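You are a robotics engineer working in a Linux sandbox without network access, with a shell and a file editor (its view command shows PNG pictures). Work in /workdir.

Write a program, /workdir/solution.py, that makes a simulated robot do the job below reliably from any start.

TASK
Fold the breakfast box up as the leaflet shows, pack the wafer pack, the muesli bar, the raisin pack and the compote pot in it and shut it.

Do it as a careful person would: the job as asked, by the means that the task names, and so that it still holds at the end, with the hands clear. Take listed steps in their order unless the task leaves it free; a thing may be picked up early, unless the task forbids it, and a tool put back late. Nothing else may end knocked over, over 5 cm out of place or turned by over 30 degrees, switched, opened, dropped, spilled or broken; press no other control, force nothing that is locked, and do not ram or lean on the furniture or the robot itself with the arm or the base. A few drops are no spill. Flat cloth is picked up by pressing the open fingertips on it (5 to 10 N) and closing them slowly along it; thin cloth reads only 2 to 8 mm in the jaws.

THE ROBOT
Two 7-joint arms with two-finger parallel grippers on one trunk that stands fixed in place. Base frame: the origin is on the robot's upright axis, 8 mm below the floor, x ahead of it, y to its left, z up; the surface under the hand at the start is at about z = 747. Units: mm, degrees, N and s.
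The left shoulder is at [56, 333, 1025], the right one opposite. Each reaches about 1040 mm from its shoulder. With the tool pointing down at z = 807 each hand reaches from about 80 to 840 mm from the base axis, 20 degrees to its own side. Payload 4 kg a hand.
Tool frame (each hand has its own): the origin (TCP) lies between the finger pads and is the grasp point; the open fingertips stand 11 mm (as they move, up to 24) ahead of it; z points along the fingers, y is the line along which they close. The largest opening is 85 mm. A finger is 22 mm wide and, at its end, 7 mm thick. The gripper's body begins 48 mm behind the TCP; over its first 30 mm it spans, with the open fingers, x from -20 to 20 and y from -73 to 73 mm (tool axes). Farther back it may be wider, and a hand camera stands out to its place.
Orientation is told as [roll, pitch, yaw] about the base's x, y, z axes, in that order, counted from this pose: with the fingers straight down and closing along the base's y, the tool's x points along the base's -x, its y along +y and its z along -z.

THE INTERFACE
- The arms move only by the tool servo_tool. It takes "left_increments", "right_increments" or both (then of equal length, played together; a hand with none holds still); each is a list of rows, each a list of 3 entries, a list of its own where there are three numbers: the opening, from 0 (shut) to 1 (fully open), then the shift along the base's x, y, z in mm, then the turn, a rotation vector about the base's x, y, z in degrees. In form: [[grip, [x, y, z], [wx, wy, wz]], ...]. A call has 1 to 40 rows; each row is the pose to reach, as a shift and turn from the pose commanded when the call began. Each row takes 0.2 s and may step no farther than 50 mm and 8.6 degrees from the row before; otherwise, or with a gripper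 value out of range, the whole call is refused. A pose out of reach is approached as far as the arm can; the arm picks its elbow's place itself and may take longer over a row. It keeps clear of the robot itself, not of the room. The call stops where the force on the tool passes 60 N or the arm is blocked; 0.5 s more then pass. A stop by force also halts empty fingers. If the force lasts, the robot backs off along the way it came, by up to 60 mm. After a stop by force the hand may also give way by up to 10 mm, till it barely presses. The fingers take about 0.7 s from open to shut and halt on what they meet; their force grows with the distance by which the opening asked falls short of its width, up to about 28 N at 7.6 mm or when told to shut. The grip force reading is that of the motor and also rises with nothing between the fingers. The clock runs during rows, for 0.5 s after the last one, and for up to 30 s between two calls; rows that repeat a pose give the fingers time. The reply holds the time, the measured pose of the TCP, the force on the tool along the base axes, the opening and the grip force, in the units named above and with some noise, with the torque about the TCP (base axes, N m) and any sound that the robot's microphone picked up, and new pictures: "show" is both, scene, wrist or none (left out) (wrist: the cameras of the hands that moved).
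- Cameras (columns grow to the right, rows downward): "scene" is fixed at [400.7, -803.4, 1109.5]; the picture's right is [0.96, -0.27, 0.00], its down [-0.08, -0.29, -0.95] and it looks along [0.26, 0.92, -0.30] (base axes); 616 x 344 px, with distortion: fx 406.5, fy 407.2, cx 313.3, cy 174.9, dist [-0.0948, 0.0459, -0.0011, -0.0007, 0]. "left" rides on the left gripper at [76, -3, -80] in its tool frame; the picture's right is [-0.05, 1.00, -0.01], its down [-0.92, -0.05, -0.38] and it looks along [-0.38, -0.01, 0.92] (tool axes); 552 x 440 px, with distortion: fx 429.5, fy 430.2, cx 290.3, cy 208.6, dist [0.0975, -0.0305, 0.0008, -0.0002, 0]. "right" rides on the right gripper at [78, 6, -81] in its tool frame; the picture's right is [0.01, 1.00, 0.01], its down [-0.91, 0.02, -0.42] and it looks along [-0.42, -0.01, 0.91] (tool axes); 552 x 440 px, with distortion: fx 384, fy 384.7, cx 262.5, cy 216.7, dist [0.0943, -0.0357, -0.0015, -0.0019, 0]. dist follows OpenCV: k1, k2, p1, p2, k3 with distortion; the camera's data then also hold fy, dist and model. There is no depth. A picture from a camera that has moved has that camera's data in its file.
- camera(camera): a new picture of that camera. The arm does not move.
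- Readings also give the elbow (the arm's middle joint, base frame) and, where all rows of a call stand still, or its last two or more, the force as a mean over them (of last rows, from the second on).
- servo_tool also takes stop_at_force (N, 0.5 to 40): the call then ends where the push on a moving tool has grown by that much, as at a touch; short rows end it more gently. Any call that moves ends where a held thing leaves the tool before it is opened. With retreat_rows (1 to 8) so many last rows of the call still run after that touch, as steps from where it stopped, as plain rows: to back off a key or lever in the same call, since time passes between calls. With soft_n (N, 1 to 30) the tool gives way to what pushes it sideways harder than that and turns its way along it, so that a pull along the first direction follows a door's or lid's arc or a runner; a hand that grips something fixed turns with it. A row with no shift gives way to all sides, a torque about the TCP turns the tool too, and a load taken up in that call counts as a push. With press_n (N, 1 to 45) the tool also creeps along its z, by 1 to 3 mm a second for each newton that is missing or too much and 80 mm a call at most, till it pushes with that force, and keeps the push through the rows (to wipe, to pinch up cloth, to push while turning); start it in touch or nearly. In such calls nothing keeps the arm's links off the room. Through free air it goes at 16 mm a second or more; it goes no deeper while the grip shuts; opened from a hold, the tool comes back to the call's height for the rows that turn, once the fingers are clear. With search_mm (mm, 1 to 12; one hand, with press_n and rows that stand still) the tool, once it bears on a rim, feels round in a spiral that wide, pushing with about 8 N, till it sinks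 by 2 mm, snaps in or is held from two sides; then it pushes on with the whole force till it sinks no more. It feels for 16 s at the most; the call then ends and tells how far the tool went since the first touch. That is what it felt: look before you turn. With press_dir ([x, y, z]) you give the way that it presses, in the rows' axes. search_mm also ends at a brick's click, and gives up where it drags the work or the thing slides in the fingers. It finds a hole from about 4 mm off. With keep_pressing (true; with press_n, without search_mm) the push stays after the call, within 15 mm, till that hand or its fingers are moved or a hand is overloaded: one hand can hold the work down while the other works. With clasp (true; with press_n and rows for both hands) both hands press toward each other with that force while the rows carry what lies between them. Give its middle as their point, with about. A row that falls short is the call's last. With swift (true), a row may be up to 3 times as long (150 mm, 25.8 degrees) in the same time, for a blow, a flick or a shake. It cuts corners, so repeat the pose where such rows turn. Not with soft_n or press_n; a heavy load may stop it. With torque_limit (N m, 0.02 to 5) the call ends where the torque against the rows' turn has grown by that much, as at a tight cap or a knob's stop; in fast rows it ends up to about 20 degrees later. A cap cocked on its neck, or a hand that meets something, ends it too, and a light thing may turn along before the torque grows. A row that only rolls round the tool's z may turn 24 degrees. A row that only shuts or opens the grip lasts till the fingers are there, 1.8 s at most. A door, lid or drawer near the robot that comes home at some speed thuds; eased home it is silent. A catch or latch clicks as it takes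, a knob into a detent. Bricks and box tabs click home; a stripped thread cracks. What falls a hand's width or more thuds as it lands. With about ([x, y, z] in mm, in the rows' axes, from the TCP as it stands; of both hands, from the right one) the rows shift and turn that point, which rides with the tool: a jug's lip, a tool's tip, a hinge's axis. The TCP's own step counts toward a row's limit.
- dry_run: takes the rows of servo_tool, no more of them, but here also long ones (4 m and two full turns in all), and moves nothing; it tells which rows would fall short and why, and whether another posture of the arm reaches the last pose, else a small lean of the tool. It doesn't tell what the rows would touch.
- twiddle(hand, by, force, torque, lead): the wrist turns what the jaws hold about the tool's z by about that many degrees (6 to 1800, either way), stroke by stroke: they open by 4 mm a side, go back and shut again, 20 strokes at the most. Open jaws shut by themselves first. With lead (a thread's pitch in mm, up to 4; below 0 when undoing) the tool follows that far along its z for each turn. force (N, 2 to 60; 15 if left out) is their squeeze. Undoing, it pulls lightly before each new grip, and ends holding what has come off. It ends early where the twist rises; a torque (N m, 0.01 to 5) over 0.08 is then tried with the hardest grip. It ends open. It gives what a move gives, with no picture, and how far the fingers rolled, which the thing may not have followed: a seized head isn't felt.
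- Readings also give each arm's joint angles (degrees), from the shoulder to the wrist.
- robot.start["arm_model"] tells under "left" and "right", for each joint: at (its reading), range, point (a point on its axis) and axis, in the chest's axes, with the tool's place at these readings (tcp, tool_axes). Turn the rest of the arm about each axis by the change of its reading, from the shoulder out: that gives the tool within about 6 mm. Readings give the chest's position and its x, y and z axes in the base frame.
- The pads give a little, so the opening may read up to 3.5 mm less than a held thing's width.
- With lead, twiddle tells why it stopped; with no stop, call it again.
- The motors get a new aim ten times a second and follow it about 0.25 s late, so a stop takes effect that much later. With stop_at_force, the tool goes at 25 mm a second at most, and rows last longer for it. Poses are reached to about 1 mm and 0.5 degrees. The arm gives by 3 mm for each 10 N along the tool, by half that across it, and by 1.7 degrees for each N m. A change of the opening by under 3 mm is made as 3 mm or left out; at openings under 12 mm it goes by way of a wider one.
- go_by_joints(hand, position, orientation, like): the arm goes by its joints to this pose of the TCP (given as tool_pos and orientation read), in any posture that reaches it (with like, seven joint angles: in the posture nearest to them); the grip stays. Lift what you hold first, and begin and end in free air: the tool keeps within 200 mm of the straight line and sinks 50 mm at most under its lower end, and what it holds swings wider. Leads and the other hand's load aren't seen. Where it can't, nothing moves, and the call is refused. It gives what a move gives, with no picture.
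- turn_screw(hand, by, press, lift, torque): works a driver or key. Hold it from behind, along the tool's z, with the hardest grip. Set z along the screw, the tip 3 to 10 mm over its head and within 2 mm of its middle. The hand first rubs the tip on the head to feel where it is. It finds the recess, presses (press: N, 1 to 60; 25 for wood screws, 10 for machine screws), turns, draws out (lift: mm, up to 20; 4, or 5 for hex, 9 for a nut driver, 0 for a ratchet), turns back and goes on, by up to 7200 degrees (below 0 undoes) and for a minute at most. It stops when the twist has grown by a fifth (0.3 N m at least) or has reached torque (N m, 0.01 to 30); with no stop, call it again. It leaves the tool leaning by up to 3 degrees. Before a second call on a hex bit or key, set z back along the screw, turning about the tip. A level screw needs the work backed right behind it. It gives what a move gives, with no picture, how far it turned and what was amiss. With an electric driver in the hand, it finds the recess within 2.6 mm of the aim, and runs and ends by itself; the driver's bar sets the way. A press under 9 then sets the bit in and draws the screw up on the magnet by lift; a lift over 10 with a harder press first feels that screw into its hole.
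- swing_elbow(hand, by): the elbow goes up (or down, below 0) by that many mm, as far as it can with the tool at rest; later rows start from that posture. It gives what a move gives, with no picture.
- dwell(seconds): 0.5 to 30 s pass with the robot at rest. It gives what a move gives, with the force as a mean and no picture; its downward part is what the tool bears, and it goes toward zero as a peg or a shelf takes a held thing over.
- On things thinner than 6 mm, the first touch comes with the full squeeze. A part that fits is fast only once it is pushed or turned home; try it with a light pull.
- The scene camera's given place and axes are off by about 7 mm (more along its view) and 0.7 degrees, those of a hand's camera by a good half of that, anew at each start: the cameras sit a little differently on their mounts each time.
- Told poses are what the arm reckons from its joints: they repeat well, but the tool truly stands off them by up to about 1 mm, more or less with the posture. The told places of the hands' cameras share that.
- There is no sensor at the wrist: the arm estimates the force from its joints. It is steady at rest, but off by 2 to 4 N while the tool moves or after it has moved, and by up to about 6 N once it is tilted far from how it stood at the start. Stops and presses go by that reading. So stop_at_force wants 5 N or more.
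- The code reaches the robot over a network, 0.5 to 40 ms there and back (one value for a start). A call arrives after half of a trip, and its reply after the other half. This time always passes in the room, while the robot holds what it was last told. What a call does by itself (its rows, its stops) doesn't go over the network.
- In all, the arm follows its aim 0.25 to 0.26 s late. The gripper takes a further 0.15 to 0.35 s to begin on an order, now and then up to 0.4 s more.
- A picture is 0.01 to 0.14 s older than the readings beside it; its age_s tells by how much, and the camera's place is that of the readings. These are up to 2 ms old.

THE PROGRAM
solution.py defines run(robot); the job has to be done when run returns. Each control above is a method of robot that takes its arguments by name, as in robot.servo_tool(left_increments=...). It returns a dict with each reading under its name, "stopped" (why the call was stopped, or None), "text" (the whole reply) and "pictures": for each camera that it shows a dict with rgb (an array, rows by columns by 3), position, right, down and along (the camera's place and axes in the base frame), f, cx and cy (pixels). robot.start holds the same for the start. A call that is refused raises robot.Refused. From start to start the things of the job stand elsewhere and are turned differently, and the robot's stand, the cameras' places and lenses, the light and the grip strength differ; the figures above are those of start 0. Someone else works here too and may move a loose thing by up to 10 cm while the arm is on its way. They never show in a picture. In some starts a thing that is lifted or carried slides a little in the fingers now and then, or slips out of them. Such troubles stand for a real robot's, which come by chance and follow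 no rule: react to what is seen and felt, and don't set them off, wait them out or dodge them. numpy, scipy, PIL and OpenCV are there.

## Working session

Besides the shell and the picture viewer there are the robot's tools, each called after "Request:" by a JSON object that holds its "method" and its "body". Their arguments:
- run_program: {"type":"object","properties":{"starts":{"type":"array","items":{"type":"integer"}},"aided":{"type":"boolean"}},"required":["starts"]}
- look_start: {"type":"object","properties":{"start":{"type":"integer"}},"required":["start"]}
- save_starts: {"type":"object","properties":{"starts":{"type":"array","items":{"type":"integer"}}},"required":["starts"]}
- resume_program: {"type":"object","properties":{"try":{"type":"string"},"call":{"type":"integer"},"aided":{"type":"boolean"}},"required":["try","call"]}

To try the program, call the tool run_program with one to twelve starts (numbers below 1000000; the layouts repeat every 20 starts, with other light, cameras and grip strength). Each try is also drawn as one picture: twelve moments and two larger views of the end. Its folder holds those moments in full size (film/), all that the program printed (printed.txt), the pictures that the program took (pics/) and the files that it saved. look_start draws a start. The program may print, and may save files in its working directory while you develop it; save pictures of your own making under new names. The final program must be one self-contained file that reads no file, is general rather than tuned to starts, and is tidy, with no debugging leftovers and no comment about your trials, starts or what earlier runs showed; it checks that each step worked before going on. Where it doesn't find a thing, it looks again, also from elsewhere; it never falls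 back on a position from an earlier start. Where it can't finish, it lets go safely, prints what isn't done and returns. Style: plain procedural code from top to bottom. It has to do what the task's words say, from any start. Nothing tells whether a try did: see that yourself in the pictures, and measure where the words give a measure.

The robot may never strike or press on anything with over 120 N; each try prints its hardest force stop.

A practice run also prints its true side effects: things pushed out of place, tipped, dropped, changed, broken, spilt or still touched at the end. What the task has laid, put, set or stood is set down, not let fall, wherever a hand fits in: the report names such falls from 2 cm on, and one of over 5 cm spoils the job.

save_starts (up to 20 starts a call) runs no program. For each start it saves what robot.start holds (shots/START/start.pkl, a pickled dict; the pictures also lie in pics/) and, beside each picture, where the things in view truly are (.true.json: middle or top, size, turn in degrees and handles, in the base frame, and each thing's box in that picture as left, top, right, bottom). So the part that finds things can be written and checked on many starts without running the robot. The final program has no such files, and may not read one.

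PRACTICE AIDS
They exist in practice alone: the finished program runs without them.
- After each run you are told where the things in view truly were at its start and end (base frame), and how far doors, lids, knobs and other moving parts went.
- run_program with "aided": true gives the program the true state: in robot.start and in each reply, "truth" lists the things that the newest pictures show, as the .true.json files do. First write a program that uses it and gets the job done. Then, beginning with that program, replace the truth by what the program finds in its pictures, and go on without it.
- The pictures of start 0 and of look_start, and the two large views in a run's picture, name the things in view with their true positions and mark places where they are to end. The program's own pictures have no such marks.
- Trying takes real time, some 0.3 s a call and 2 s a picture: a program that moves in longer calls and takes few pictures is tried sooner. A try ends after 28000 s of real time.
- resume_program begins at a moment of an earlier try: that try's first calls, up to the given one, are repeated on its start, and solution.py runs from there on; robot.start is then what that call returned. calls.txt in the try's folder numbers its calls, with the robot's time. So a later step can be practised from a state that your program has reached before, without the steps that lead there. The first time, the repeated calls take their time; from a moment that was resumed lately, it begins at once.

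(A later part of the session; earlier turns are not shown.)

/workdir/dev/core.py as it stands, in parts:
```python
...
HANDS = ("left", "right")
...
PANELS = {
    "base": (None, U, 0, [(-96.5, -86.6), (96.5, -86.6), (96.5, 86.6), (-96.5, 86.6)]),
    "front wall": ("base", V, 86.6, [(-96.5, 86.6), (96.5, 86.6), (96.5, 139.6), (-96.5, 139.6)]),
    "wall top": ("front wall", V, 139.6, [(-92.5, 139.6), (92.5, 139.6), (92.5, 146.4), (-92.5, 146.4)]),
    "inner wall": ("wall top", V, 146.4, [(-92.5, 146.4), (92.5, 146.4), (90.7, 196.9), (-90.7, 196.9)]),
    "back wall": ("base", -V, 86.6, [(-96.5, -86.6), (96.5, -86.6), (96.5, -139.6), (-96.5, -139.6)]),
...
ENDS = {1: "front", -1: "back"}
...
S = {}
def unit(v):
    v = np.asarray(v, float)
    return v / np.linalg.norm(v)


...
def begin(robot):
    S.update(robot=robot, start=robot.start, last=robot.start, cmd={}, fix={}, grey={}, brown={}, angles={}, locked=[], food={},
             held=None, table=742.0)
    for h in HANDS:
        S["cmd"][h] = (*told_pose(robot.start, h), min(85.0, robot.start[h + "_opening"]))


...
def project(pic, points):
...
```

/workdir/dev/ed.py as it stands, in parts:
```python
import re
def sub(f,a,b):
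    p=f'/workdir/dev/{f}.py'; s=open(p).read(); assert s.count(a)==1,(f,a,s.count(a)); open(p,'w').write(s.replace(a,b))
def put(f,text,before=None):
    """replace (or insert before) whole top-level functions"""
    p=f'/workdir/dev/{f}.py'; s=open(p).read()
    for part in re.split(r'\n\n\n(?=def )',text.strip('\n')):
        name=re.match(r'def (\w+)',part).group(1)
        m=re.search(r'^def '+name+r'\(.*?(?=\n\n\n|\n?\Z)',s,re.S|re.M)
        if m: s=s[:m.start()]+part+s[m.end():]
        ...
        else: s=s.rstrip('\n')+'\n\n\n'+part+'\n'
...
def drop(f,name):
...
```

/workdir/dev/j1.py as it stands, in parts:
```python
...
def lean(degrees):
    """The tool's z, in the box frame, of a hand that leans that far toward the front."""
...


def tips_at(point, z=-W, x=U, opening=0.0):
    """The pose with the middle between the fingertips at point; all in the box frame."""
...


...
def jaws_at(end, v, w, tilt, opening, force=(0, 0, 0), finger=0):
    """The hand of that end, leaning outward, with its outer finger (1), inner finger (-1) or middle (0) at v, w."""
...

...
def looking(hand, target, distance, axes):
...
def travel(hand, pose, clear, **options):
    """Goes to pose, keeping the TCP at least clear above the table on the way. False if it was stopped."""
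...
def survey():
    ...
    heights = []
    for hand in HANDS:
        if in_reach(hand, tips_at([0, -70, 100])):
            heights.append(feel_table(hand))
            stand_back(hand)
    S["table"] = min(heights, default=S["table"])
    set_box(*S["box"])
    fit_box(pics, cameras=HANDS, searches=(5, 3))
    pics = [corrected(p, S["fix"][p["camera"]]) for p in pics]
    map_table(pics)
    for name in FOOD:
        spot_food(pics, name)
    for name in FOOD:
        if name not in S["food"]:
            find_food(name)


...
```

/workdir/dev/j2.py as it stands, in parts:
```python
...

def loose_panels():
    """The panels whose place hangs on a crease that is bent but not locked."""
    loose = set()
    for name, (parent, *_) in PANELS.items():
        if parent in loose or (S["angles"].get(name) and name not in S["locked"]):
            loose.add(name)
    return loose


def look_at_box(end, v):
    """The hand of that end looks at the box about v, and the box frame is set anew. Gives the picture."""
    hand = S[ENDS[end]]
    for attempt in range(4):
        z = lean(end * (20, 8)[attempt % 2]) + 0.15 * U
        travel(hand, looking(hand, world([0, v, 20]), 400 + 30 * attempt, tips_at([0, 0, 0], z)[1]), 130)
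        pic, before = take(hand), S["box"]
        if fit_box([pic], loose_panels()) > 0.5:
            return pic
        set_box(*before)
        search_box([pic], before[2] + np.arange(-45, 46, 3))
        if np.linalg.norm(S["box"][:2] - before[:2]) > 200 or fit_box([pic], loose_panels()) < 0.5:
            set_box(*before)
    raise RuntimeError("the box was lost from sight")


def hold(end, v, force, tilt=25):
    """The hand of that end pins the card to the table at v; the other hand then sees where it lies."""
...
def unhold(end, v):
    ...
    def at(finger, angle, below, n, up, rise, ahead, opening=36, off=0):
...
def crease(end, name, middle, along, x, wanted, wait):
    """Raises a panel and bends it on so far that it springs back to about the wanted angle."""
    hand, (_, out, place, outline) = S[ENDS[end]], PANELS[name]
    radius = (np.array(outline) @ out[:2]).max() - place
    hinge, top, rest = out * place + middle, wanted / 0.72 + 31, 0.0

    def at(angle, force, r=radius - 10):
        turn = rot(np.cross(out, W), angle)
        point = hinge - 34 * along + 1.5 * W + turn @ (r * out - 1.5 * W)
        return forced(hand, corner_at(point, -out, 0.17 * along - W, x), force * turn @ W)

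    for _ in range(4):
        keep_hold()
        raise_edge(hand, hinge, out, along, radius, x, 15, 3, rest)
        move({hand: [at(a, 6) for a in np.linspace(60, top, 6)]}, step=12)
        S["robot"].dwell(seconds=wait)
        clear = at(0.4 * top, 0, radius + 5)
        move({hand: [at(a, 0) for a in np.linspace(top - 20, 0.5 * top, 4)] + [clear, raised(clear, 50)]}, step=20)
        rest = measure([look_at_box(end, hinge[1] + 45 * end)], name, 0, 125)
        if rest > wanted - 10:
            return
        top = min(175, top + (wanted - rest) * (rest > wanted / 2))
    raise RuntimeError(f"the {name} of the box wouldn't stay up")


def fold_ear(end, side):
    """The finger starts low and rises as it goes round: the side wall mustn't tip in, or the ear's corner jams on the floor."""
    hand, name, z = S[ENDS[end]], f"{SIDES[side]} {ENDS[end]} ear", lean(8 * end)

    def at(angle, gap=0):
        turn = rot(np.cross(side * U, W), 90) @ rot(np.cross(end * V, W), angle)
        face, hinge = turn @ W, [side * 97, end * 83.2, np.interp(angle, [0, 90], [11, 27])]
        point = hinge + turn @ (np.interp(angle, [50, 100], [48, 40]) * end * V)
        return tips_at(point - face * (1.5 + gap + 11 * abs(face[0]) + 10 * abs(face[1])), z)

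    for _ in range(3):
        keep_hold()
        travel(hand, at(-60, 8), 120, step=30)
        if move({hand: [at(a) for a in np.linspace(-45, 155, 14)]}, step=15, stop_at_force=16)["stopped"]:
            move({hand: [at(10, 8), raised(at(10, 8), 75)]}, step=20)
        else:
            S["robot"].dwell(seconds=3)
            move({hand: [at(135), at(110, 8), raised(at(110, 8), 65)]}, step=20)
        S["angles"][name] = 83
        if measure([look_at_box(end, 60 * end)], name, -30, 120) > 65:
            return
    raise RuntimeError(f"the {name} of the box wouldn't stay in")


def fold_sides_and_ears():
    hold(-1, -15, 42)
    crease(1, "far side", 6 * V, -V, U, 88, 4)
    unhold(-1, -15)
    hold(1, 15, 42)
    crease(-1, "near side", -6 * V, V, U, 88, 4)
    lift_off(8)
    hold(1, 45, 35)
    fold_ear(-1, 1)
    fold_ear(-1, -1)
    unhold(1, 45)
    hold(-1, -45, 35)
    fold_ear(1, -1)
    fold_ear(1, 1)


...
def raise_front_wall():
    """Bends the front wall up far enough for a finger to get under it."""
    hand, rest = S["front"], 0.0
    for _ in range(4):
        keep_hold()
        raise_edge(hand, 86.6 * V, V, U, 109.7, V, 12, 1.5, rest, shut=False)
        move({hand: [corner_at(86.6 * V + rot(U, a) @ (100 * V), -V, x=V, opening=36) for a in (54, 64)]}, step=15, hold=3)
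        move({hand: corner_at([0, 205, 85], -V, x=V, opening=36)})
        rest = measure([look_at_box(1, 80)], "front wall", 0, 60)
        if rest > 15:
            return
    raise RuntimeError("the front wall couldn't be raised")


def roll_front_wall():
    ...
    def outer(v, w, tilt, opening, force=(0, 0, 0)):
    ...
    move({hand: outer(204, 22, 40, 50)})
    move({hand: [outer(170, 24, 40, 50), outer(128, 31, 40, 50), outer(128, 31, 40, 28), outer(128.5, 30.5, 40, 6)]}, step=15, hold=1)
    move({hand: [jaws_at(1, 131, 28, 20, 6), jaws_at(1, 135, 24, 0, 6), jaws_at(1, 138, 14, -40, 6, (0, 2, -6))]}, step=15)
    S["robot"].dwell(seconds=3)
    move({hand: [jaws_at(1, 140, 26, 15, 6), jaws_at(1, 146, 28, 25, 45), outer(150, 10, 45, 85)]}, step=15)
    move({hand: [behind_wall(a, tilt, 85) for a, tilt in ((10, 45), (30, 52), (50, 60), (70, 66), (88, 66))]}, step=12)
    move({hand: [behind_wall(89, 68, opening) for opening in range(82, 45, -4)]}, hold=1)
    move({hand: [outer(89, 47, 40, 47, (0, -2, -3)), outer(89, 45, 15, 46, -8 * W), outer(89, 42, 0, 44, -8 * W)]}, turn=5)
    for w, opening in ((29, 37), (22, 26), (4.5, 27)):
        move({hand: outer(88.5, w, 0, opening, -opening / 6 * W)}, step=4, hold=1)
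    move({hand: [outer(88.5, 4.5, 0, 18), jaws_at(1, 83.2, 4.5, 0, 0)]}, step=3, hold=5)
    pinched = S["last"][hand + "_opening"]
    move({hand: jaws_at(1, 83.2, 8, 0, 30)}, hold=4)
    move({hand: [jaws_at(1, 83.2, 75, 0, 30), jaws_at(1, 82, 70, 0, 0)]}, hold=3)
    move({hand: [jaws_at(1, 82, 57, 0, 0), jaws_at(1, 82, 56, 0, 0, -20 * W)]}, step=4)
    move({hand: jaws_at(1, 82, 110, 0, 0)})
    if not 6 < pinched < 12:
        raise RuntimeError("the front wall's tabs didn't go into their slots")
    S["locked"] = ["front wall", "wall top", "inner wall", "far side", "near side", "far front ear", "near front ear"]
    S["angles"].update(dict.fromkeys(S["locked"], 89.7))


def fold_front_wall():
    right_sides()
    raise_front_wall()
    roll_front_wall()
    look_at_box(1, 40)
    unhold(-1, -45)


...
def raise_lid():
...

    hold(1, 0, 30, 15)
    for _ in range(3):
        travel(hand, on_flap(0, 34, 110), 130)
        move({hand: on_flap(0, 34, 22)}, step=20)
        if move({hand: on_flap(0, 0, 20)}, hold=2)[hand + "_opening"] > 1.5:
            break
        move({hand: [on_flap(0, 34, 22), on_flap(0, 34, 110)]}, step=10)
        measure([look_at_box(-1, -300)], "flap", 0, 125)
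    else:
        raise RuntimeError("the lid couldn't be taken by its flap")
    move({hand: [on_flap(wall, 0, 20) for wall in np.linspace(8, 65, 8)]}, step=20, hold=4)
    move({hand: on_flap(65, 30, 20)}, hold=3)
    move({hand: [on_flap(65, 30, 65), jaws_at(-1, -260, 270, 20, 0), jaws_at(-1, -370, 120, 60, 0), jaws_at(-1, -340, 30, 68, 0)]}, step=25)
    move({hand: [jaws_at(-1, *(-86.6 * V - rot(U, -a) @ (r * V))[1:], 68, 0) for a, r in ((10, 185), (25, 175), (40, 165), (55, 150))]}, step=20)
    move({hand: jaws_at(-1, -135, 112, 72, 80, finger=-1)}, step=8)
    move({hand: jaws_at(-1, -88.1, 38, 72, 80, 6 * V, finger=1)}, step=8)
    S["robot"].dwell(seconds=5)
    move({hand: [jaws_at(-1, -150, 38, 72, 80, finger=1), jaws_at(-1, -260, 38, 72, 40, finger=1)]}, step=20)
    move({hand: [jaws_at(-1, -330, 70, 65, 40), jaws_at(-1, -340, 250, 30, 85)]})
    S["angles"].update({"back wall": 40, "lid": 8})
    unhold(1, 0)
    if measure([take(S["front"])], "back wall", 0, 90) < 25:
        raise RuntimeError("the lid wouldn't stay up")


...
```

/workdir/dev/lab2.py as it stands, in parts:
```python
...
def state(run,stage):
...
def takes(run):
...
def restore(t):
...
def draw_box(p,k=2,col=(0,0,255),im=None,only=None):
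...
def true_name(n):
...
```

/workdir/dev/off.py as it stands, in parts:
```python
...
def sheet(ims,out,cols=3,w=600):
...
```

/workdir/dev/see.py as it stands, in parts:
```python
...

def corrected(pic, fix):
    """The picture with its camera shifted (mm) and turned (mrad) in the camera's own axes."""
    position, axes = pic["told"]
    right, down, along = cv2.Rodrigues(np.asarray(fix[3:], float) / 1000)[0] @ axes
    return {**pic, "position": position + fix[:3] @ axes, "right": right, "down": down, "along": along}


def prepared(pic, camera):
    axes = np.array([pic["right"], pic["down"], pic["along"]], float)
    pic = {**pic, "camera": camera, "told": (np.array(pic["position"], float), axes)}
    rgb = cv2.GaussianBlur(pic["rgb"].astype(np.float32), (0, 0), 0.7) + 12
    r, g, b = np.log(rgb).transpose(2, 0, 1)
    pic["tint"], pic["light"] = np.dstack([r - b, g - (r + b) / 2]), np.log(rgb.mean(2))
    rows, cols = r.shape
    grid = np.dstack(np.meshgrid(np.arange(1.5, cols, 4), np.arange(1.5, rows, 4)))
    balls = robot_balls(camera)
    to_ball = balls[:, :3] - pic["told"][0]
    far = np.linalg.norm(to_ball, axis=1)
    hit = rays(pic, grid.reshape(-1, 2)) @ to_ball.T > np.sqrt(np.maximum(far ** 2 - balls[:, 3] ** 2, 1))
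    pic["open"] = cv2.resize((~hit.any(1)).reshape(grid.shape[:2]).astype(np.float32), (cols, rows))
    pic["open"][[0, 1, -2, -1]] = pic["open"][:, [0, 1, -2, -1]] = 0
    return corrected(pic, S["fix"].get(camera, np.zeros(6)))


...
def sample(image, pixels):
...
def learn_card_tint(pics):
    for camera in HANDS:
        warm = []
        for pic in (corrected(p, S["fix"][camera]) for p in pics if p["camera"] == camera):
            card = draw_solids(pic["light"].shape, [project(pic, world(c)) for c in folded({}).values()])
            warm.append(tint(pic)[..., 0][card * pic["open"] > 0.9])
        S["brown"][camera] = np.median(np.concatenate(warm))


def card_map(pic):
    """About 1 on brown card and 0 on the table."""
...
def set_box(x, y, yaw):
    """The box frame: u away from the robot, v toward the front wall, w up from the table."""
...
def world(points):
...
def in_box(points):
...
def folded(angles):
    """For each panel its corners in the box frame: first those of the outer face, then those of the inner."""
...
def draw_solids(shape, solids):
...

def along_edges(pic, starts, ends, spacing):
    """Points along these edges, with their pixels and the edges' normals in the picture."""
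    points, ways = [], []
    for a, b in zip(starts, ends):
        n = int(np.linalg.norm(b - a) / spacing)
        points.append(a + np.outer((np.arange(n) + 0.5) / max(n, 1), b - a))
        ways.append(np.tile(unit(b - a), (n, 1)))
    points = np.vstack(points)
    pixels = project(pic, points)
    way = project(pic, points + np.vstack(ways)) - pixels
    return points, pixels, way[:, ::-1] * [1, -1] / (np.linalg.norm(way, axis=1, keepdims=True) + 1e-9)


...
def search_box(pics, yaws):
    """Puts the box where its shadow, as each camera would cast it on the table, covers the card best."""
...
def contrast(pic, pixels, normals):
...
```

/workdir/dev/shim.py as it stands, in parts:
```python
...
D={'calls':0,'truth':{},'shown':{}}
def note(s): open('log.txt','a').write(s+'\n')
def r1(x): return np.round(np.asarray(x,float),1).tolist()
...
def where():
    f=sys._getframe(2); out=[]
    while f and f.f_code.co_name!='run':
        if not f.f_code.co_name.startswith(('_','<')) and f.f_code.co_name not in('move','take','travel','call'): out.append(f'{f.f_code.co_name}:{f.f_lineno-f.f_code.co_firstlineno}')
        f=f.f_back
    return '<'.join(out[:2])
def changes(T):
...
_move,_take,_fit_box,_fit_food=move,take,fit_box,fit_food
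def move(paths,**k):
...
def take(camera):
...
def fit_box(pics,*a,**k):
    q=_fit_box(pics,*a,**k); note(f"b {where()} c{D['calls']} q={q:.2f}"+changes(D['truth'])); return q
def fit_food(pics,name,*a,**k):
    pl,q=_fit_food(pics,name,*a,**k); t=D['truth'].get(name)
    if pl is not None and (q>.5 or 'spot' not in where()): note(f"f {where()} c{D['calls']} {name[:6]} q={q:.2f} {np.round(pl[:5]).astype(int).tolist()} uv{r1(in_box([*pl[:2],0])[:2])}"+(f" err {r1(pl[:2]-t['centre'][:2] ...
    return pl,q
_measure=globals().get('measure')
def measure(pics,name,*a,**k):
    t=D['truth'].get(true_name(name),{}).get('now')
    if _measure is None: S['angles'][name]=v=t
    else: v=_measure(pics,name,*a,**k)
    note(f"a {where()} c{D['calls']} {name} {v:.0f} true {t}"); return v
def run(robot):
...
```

Request:
{"method": "resume_program", "body": {"try": "049_start15", "call": 487, "aided": true}}

```text
start 15: the program ran to its end; ended at 716 s after 16 calls; force stops 0; side effects: bb box is still touched; bb box front is still touched; bb box inner is still touched; picture: runs/051_start15/film.png
truly, at the start (base frame, mm): breakfast box middle [673.0, 116.0, 732.0], turned 130.0 degrees; wafer pack middle [554.0, 357.0, 742.0], turned 101.0 degrees; breakfast box inside top [672.0, 115.0, 734.0], turned 130.0 degrees; muesli bar middle [666.0, 335.0, 741.0], turned -139.0 degrees; raisin pack middle [744.0, -443.0, 741.0], turned 76.0 degrees; compote pot middle [489.0, -300.0, 744.0], turned -87.0 degrees; breakfast box right back ear middle [508.0, 139.0, 732.0], turned to 0.0 degrees (shut 90.0, open 0.0); breakfast box right side middle [594.0, 211.0, 732.0], turned to 0.0 degrees (shut 90.0, open 0.0); breakfast box left lid wing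 middle [572.0, -114.0, 732.0], turned to 0.0 degrees (shut 90.0, open 0.0); breakfast box lid flap middle [423.0, -91.0, 732.0], turned to 0.0 degrees (shut 90.0, open 0.0); breakfast box right lid wing middle [428.0, 59.0, 732.0], turned to 0.0 degrees (shut 90.0, open 0.0); breakfast box lid middle [503.0, -25.0, 732.0], turned to 0.0 degrees (shut 90.0, open 0.0); breakfast box right front ear middle [681.0, 282.0, 732.0], turned to -0.0 degrees (shut 90.0, open 0.0); breakfast box back wall middle [586.0, 44.0, 732.0], turned to -0.0 degrees (shut 90.0, open 0.0); breakfast box left back ear middle [665.0, -51.0, 732.0], turned to 0.0 degrees (shut 90.0, open 0.0); breakfast box front wall middle [760.0, 188.0, 732.0], turned to -0.0 degrees (shut 90.0, open 0.0)
truly, at the end (base frame, mm): breakfast box middle [552.0, 98.0, 732.0], turned 180.0 degrees; wafer pack middle [560.0, 486.0, 742.0], turned 180.0 degrees; breakfast box inside top [552.0, 96.0, 734.0], turned 180.0 degrees; muesli bar middle [677.0, 486.0, 741.0], turned 180.0 degrees; compote pot middle [552.0, -446.0, 744.0], turned -87.0 degrees; breakfast box front wall middle [552.0, 185.0, 759.0], turned to 89.7 degrees (shut 90.0, open 0.0); breakfast box inner wall middle [552.0, 178.0, 760.0], turned to 100.6 degrees (shut 90.0, open 0.0); breakfast box wall top middle [552.0, 181.0, 786.0], turned to 79.8 degrees (shut 90.0, open 0.0); breakfast box back wall middle [551.0, -16.0, 732.0], turned to 0.0 degrees (shut 90.0, open 0.0); breakfast box right front ear middle [485.0, 182.0, 759.0], turned to 89.6 degrees (shut 90.0, open 0.0); breakfast box left back ear middle [618.0, 11.0, 759.0], turned to 83.0 degrees (shut 90.0, open 0.0); breakfast box right back ear middle [484.0, 11.0, 759.0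], turned to 82.6 degrees (shut 90.0, open 0.0); breakfast box left side middle [648.0, 97.0, 759.0], turned to 90.2 degrees (shut 90.0, open 0.0); breakfast box right side middle [455.0, 98.0, 759.0], turned to 90.1 degrees (shut 90.0, open 0.0); breakfast box lid middle [550.0, -124.0, 732.0], turned to -0.0 degrees (shut 90.0, open 0.0); breakfast box right lid wing middle [438.0, -126.0, 732.0], turned to 0.0 degrees (shut 90.0, open 0.0)
truly, parts that move: breakfast box right back ear turns from 90 (shut) to 0 (open) degrees: 0 at the start, -30.3 to 146.5 on the way, 82.6 at the end; breakfast box right side turns from 90 (shut) to 0 (open) degrees: 0 at the start, 0 to 147.5 on the way, 90.1 at the end; breakfast box left lid wing turns from 90 (shut) to 0 (open) degrees: 0 at the start, 0 to 0 on the way, 0 at the end; breakfast box lid flap turns from 90 (shut) to 0 (open) degrees: 0 at the start, -0.1 to 0 on the way, -0 at the end; breakfast box right lid wing turns from 90 (shut) to 0 (open) degrees: 0 at the start, 0 to 0 on the way, 0 at the end; breakfast box lid turns from 90 (shut) to 0 (open) degrees: 0 at the start, 0 to 0 on the way, -0 at the end; breakfast box right front ear turns from 90 (shut) to 0 (open) degrees: -0 at the start, -30.3 to 144 on the way, 89.6 at the end; breakfast box back wall turns from 90 (shut) to 0 (open) degrees: -0 at the start, -0 to -0 on the way, 0 at the end
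```

```bash
cd /workdir && WD=190 ./G '.' ; python3 dev/sh.py -s=-4: -c 2 -w 552 >/dev/null
```

```text
# 051_start15
m xp:2 c488 t=707 l[-0.9, 77.8, 5.5] F[4, -4, 1] o16.6 g14 Rs=90 Ls=90 Rfe=90 Lfe=90 Rbe=83 Lbe=83 Fw=89 Top=73 In=99 box[-1.0, -2.4, -0.3] 0.6
m xp:3 c491 t=709 l[-0.9, 78.1, 5.5] F[3, -3, 12] o15.8 g13 box[-1.0, -2.4, -0.3] 0.6
m xp:4 c494 t=711 l[-0.9, 78.1, 4.9] F[0, -4, 11] o15.8 g12 In=100 box[-1.0, -2.4, -0.3] 0.6
m xp:5 c497 t=712 l[-0.7, 78.4, 4.2] F[3, -3, 9] o15.5 g13 box[-1.0, -2.4, -0.3] 0.6
m xp:6 c500 t=715 l[-0.9, 81.6, 2.6] F[2, -10, 8] o9.4 g10 Top=79 box[-1.0, -1.4, -0.3] 0.6
== xp c503 t=716
```

```bash
cd /workdir && cat > tmp/e.py <<'EOF'
import sys; sys.path.insert(0,'dev')
from ed import *
sub('j2','''    for w, opening in ((29, 37), (22, 26), (4.5, 27)):''','''    for w, opening in ((29, 37), (22, 26), (3, 27)):''')
sub('j2','''    move({hand: [outer(88.5, 4.5, 0, 18), jaws_at(1, 83.2, 4.5, 0, 0)]}, step=3, hold=5)
    pinched = S["last"][hand + "_opening"]
    move({hand: jaws_at(1, 83.2, 8, 0, 30)}, hold=4)
''','''    move({hand: [outer(88.5, 3, 0, 18, -4 * W), jaws_at(1, 83.2, 3, 0, 0, -4 * W)]}, step=3, hold=2)
    for push in (9, 16, 22):
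        pinched = move({hand: jaws_at(1, 83.2, 3, 0, 0, (0, push, -6))}, step=2, hold=4)[hand + "_opening"]
        if pinched < 11:
            break
    move({hand: [jaws_at(1, 83.2, 3, 0, 0), jaws_at(1, 83.2, 8, 0, 30)]}, hold=4)
''')
sub('j2','hold(-1, -45, 35)','hold(-1, -68, 38, 32)')
sub('j2','unhold(-1, -45)','unhold(-1, -68)')
EOF
python3 tmp/e.py; python3 - <<'EOF'
import sys; sys.path.insert(0,'/workdir/dev')
from lab2 import *
ims=[]
for run,calls in (('049_start11',(301,326,370)),('049_start16',(252,338,361))):
    state(run,'survey')
    for t in takes(run):
        if t['call'] in calls:
            p=restore(t); ims.append(p['rgb'][:,:,::-1])
sheet(ims,'tmp/a.png',3,552)
EOF
```

```text
(no output)
```

View /workdir/tmp/a.png

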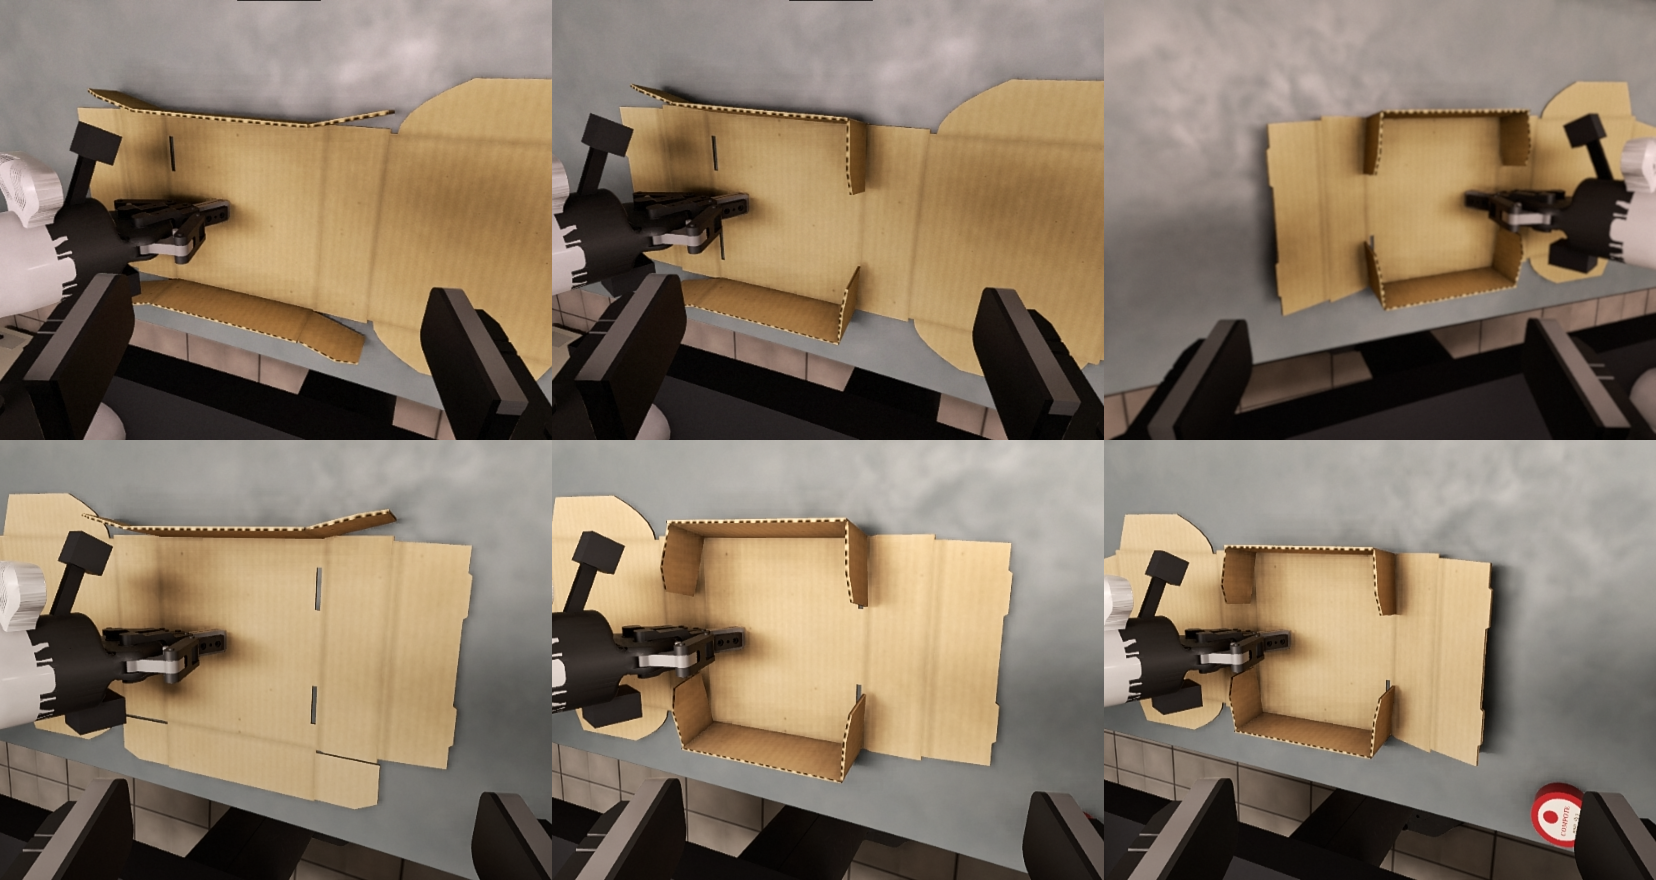

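```bash
cd /workdir && cat > tmp/e.py <<'EOF'
import sys; sys.path.insert(0,'dev')
from ed import *
drop('see','along_edges'); drop('j2','loose_panels')
put('see','''def box_corners():
    return world(np.vstack(list(folded(S["angles"]).values())))


def rim_points(pic, names):
    """Points round these panels' outlines in the picture: as weights on the box's corners, as pixels, and the outward normals."""
    corners = box_corners()
    flat, each = project(pic, corners).astype(np.float32), np.eye(len(corners))
    weights, ways, first = [], [], 0
    for name, (*_, outline) in PANELS.items():
        ring = first + cv2.convexHull(flat[first:first + 2 * len(outline)], returnPoints=False)[:, 0]
        first += 2 * len(outline)
        for a, b in zip(ring, np.roll(ring, -1)) if name in names else ():
            n = int(np.linalg.norm(corners[b] - corners[a]) / 5)
            weights.append(each[a] + np.outer((np.arange(n) + 0.5) / max(n, 1), each[b] - each[a]))
            ways.append(np.tile(unit(corners[b] - corners[a]), (n, 1)))
    weights = np.vstack(weights)
    pixels = project(pic, weights @ corners)
    way = project(pic, weights @ corners + np.vstack(ways)) - pixels
    return weights, pixels, way[:, ::-1] * [1, -1] / (np.linalg.norm(way, axis=1, keepdims=True) + 1e-9)


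def outline_matches(pic, search):
    """Points of the box's outline, each with the pixel nearby where the card really ends and the normal; and how many are in view."""
    mask = draw_solids(pic["light"].shape, [project(pic, world(c)) for c in folded(S["angles"]).values()])
    weights, pixels, normals = rim_points(pic, PANELS)
    steps = np.arange(-search - 3, search + 3.1, 0.5)
    lines = pixels[:, None] + steps[:, None] * normals[:, None]
    beyond = pixels[:, None] + np.array([2, 3, 5, 8])[:, None] * normals[:, None]
    seen = (sample(mask, beyond).max(1) < 0.5) & (sample(pic["open"], lines).min(1) > 0.9)
    mean = cv2.blur(sample(card_map(pic), lines), (5, 1))
    inner, outer = mean[:, 3:-9], mean[:, 9:-3]
    drop = inner - outer
    k = np.clip((drop * (1 - 0.3 * (steps[6:-6] / search) ** 2)).argmax(1), 1, drop.shape[1] - 2)
    i = np.arange(len(k))
    a, b, c = drop[i, k - 1], drop[i, k], drop[i, k + 1]
    offset = steps[k + 6] + 0.5 * np.clip((c - a) / (2 * np.maximum(2 * b - a - c, 1e-3)), -1, 1)
    good = seen & (b > 0.3) & (outer[i, k] < 0.5)
    return weights[good], (pixels + offset[:, None] * normals)[good], normals[good], seen.sum()


def fit_box(pics, cameras=(), searches=(14, 6, 3), height=False):
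    """Fits the box's place and its loose creases to its outline; also the mounts of these cameras and the table's height if asked.
    Gives the share of the outline that was found where it should be, or 0 if too little of it is in view."""
    loose = [name for name, angle in S["angles"].items() if abs(angle) > 3 and name not in S["locked"]]
    expected = np.r_[S["box"], S["table"], [S["angles"][name] for name in loose], np.zeros(6 * len(cameras))]
    stiff = np.r_[0.1, 0.1, 0.3, 0.1, [0.3] * len(loose), [0.6, 0.6, 0.6, 0.3, 0.3, 0.3] * len(cameras)]
    x = np.concatenate([expected[:4 + len(loose)], *[S["fix"][c] for c in cameras]])

    def misses(x):
        S["table"] = x[3] if height else expected[3]
        set_box(*x[:3])
        S["angles"].update(zip(loose, x[4:]))
        S["fix"].update(zip(cameras, x[4 + len(loose):].reshape(-1, 6).copy()))
        corners = box_corners()
        return np.concatenate([((project(corrected(p), m[0] @ corners) - m[1]) * m[2]).sum(1) for p, m in zip(pics, matches)])

    for search in searches:
        matches = [outline_matches(corrected(p), search) for p in pics]
        if sum(len(m[0]) for m in matches) < 25:
            return 0.0
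        for _ in range(4):
            slopes = np.column_stack([misses(x + 0.01 * e) for e in np.eye(len(x))])
            off = misses(x)
            weight = 1 / np.sqrt(1 + (off / (search / 5)) ** 2)
            slopes = np.vstack([(slopes - off[:, None]) / 0.01 * weight[:, None], np.diag(stiff)])
            x = x - np.linalg.lstsq(slopes, np.r_[off * weight, stiff * (x - expected)], rcond=None)[0]
        off = misses(x)
    doubt = np.sqrt(np.diag(np.linalg.inv(slopes.T @ slopes))[:3]) * [1, 1, 2.5]
    return (doubt.max() < 1 or bool(cameras)) * (np.abs(off) < 1.5).sum() / sum(m[3] for m in matches)


def measure(pic, name, least, most):
    """The angle of that panel's crease at which its outline, with all that hangs on it, lies best on the picture's edges."""
    names, card, scores = [name], card_map(pic), {}
    for other, (parent, *_) in PANELS.items():
        names += [other] * (parent in names)
    for angle in np.arange(least, most, 1.0):
        S["angles"][name] = angle
        _, pixels, normals = rim_points(pic, names)
        edge = np.max([contrast(pic, pixels + k * normals, normals) for k in (-1.5, -0.5, 0.5)], 0)
        fits = np.minimum(edge / 0.08, 1) * (sample(card, pixels - 2.5 * normals) > 0.4) - 0.4
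        scores[angle] = (fits * sample(pic["open"], pixels)).sum()
    S["angles"][name] = max(scores, key=scores.get)
    return S["angles"][name]
''','search_box')
sub('see','''def corrected(pic, fix):
    """The picture with its camera shifted (mm) and turned (mrad) in the camera's own axes."""
    position, axes = pic["told"]
''','''def corrected(pic):
    """The picture with its camera shifted (mm) and turned (mrad), in the camera's own axes, as it was found to sit."""
    (position, axes), fix = pic["told"], S["fix"][pic["camera"]]
''')
sub('see','corrected(pic, S["fix"].get(camera, np.zeros(6)))','corrected(pic)')
sub('see','corrected(p, S["fix"][camera])','corrected(p)')
sub('j1','corrected(p, S["fix"][p["camera"]])','corrected(p)')
sub('core','cmd={}, fix={}, grey','cmd={}, fix={h: np.zeros(6) for h in HANDS},\n             grey')
sub('core','food={},\n             held','food={}, held')
EOF
python3 tmp/e.py; cat > dev/t_meas.py <<'EOF'
import sys; sys.path.insert(0,'/workdir/dev')
from lab2 import *
import re
RANGE={'side':(0,125),'ear':(-30,120),'wall':(0,70),'flap':(0,125),'wing':(0,125)}
for run in sys.argv[1:]:
    state(run,'survey'); want={int(m[0]):m[1] for m in re.findall(r'^a \S+ c(\d+) ([a-z ]+) ',open(f'runs/{run}/log.txt').read(),re.M)}
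    s=run+':'
    for t in takes(run):
        if 'look_at_box' not in t['where'] or not any(t['S']['angles'].values()): continue
        p=restore(t); b=t['truth']['breakfast box']; name=want.get(t['call'])
        if np.linalg.norm(in_box(b['centre'])[:2])>12: continue
        t0=time.time()
        if name: a0=measure(p,name,*RANGE[name.split()[-1]])
        q=fit_box([p]); e=in_box(b['centre'])
        s+=f"\n {t['call']} q{q:.2f} {e[0]:.1f} {e[1]:.1f} {(b['yaw']-S['box'][2])%360-180:.1f}" if name or q<.75 or abs(e[:2]).max()>1.8 else ' .'
        if name: s+=f" {name} {a0:.0f}/{S['angles'][name]:.0f}/{measure(p,name,*RANGE[name.split()[-1]]):.0f} true {t['truth'][true_name(name)]['now']}"
    print(s)
EOF
time python3 dev/t_meas.py 049_start11 049_start15 049_start16
```

```text
049_start11:
 275 q0.92 1.0 0.2 -0.5 far side 91/85/89 true 85.0
 281 q0.95 0.8 -1.8 -0.4 .
 301 q0.98 1.1 -0.4 0.3 near side 86/86/85 true 85.0 .
 318 q0.99 0.3 -0.2 0.4 far back ear 82/81/82 true 84.3
 326 q0.99 0.2 -0.1 0.4 near back ear 83/83/83 true 84.2 . .
 347 q0.88 0.1 -0.7 0.2 near front ear 84/84/81 true 82.0
 355 q0.89 0.0 -0.7 0.2 far front ear 83/84/83 true 83.6 . . . .
049_start15:
 354 q0.62 -1.2 -1.2 -0.0 far side 85/86/84 true 84.8
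 360 q0.68 -1.1 -1.9 -0.1
 364 q0.72 -1.2 -1.6 -0.0
 371 q0.66 0.3 -0.5 -0.4
 375 q0.69 1.7 -1.2 -0.7
 387 q0.69 -0.6 -0.8 -0.5
 391 q0.79 -0.1 -0.9 -0.5 near side 88/84/86 true 84.2
 401 q0.60 -0.4 -1.2 0.6 .
 409 q0.72 0.2 -0.8 0.3 .
 421 q0.66 -1.0 -0.4 0.7 far back ear 81/81/82 true 83.1
 429 q0.75 -0.6 -0.4 0.6 near back ear 81/81/81 true 82.6
 435 q0.61 -0.7 -0.8 0.6 .
 450 q0.63 -0.9 -0.3 0.6 near front ear 81/81/81 true 81.8
 458 q0.66 -0.9 -0.4 0.6 far front ear 82/82/83 true 83.8
 474 q0.64 -1.1 -0.1 0.7 front wall 26/24/25 true 24.6
049_start16:
 252 q0.98 0.4 0.1 -0.8 far side 88/86/85 true 85.0
 259 q0.97 2.4 -0.3 -0.5
 266 q0.99 2.4 -1.5 -0.5
 278 q0.55 2.0 -1.0 -0.4 near side 121/121/121 true 84.6 . .
 300 q0.97 0.8 -0.5 -0.4 far back ear 79/78/79 true 82.4
 308 q0.96 2.2 -0.5 -0.4 near back ear 84/84/82 true 84.6 . .
 330 q0.95 1.0 -0.4 -0.3 near front ear 82/82/84 true 83.5
 338 q0.92 0.7 -0.7 -0.4 far front ear 84/83/83 true 84.0 . .
 361 q0.88 0.6 -0.2 -0.3 front wall 26/24/69 true 24.4
real	0m11.087s
user	0m15.188s
sys	0m0.164s
```

```bash
cd /workdir && cat >> dev/lab2.py <<'EOF'
def show(pairs,cols=2,w=640,fit=True):
    ims=[]
    for run,call in pairs:
        state(run,'survey'); t=[t for t in takes(run) if t['call']==call][0]; p=restore(t)
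        if fit: print(run,call,round(fit_box([p]),2),{k:round(v) for k,v in S['angles'].items()})
        im=draw_box(p); m=outline_matches(p,3)
        for q in m[1]: cv2.circle(im,tuple(map(int,q*2+.5)),2,(0,255,0),-1)
        im[cv2.resize(p['open'],None,fx=2,fy=2)<.5]//=2; ims.append(im)
    sheet(ims,'/workdir/tmp/a.png',cols,w)
EOF
python3 -c "
import sys; sys.path.insert(0,'dev')
from lab2 import *
show([('049_start16',278),('049_start15',450)])"
```

```text
049_start16 278 0.98 {'far side': 84, 'far front ear': -13, 'far back ear': -13, 'near side': 86, 'near front ear': -14, 'near back ear': -14}
049_start15 450 0.63 {'far side': 80, 'far front ear': -11, 'far back ear': 83, 'near side': 75, 'near front ear': 82, 'near back ear': 83}
```

View /workdir/tmp/a.png

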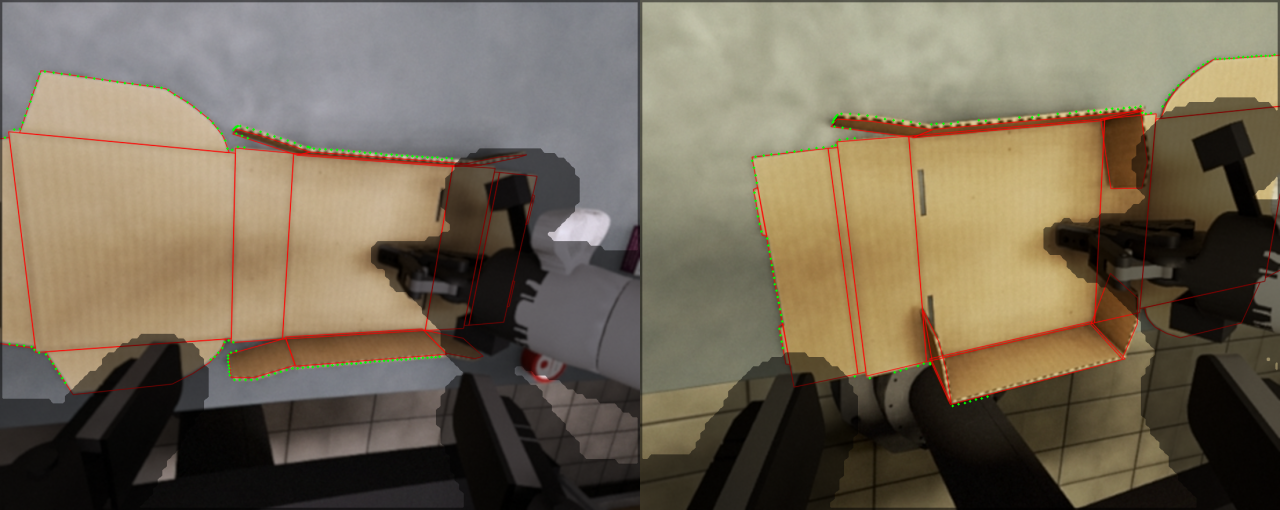

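```bash
cd /workdir && cat > tmp/e.py <<'EOF'
import sys; sys.path.insert(0,'dev')
from ed import *
put('j2','''def look_at_box(end, v, *crease):
    """The hand of that end looks at the box about v, and the box frame is set anew. Gives the picture.
    crease: a panel that was just bent, with the least and the most angle that it may stand at."""
    hand = S[ENDS[end]]

    def fits():
        for searches in ((14, 6), (6, 3)):
            if crease:
                measure(pic, *crease)
            share = fit_box([pic], searches=searches)
        return share > 0.45

    for attempt in range(5):
        z = lean(end * (20, 8)[attempt % 2]) + 0.15 * U
        travel(hand, looking(hand, world([0, v, 20]), 400 + 25 * attempt, tips_at([0, 0, 0], z)[1]), 130)
        pic, box, angles = take(hand), S["box"], dict(S["angles"])
        if fits():
            return pic
        set_box(*box)
        S["angles"] = dict(angles)
        search_box([pic], box[2] + np.arange(-45, 46, 3))
        if np.linalg.norm(S["box"][:2] - box[:2]) > 200 or not fits():
            set_box(*box)
            S["angles"] = angles
    raise RuntimeError("the box was lost from sight")


def angle_of(name, least, most, end, v):
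    look_at_box(end, v, name, least, most)
    return S["angles"][name]
''','hold')
sub('j2','measure([look_at_box(end, hinge[1] + 45 * end)], name, 0, 125)','angle_of(name, 0, wanted + 14, end, hinge[1] + 45 * end)')
sub('j2','''        S["angles"][name] = 83
        if measure([look_at_box(end, 60 * end)], name, -30, 120) > 65:''','''        if angle_of(name, -30, 110, end, 60 * end) > 65:''')
sub('j2','measure([look_at_box(1, 80)], "front wall", 0, 60)','angle_of("front wall", 0, 45, 1, 50)')
sub('j2','measure([look_at_box(-1, -300)], "flap", 0, 125)','angle_of("flap", 0, 90, -1, -300)')
sub('j2','measure([take(S["front"])], "back wall", 0, 90) < 25','angle_of("back wall", 0, 70, 1, -40) < 25')
sub('j2','''        rest = angle_of(name''','''        S["angles"].update({ear: -13 for ear, (parent, *_) in PANELS.items() if parent == name})
        rest = angle_of(name''')
sub('shim','''_measure=globals().get('measure')
def measure(pics,name,*a,**k):
    t=D['truth'].get(true_name(name),{}).get('now')
    if _measure is None: S['angles'][name]=v=t
    else: v=_measure(pics,name,*a,**k)
''','''_angle_of=angle_of
def angle_of(name,*a):
    v=_angle_of(name,*a); t=D['truth'].get(true_name(name),{}).get('now')
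''')
sub('shim',"""    q=_fit_box(pics,*a,**k); note(f"b {where()} c{D['calls']} q={q:.2f}"+changes(D['truth'])); return q""","""    q=_fit_box(pics,*a,**k)
    if k.get('searches')!=(14,6): note(f"b {where()} c{D['calls']} q={q:.2f} {r1(S['box'])}"+changes(D['truth']))
    return q""")
sub('shim',"('move','take','travel','call')","('move','take','travel','call','fits','angle_of')")
EOF
python3 tmp/e.py; ./M
```

```text
(no output)
```

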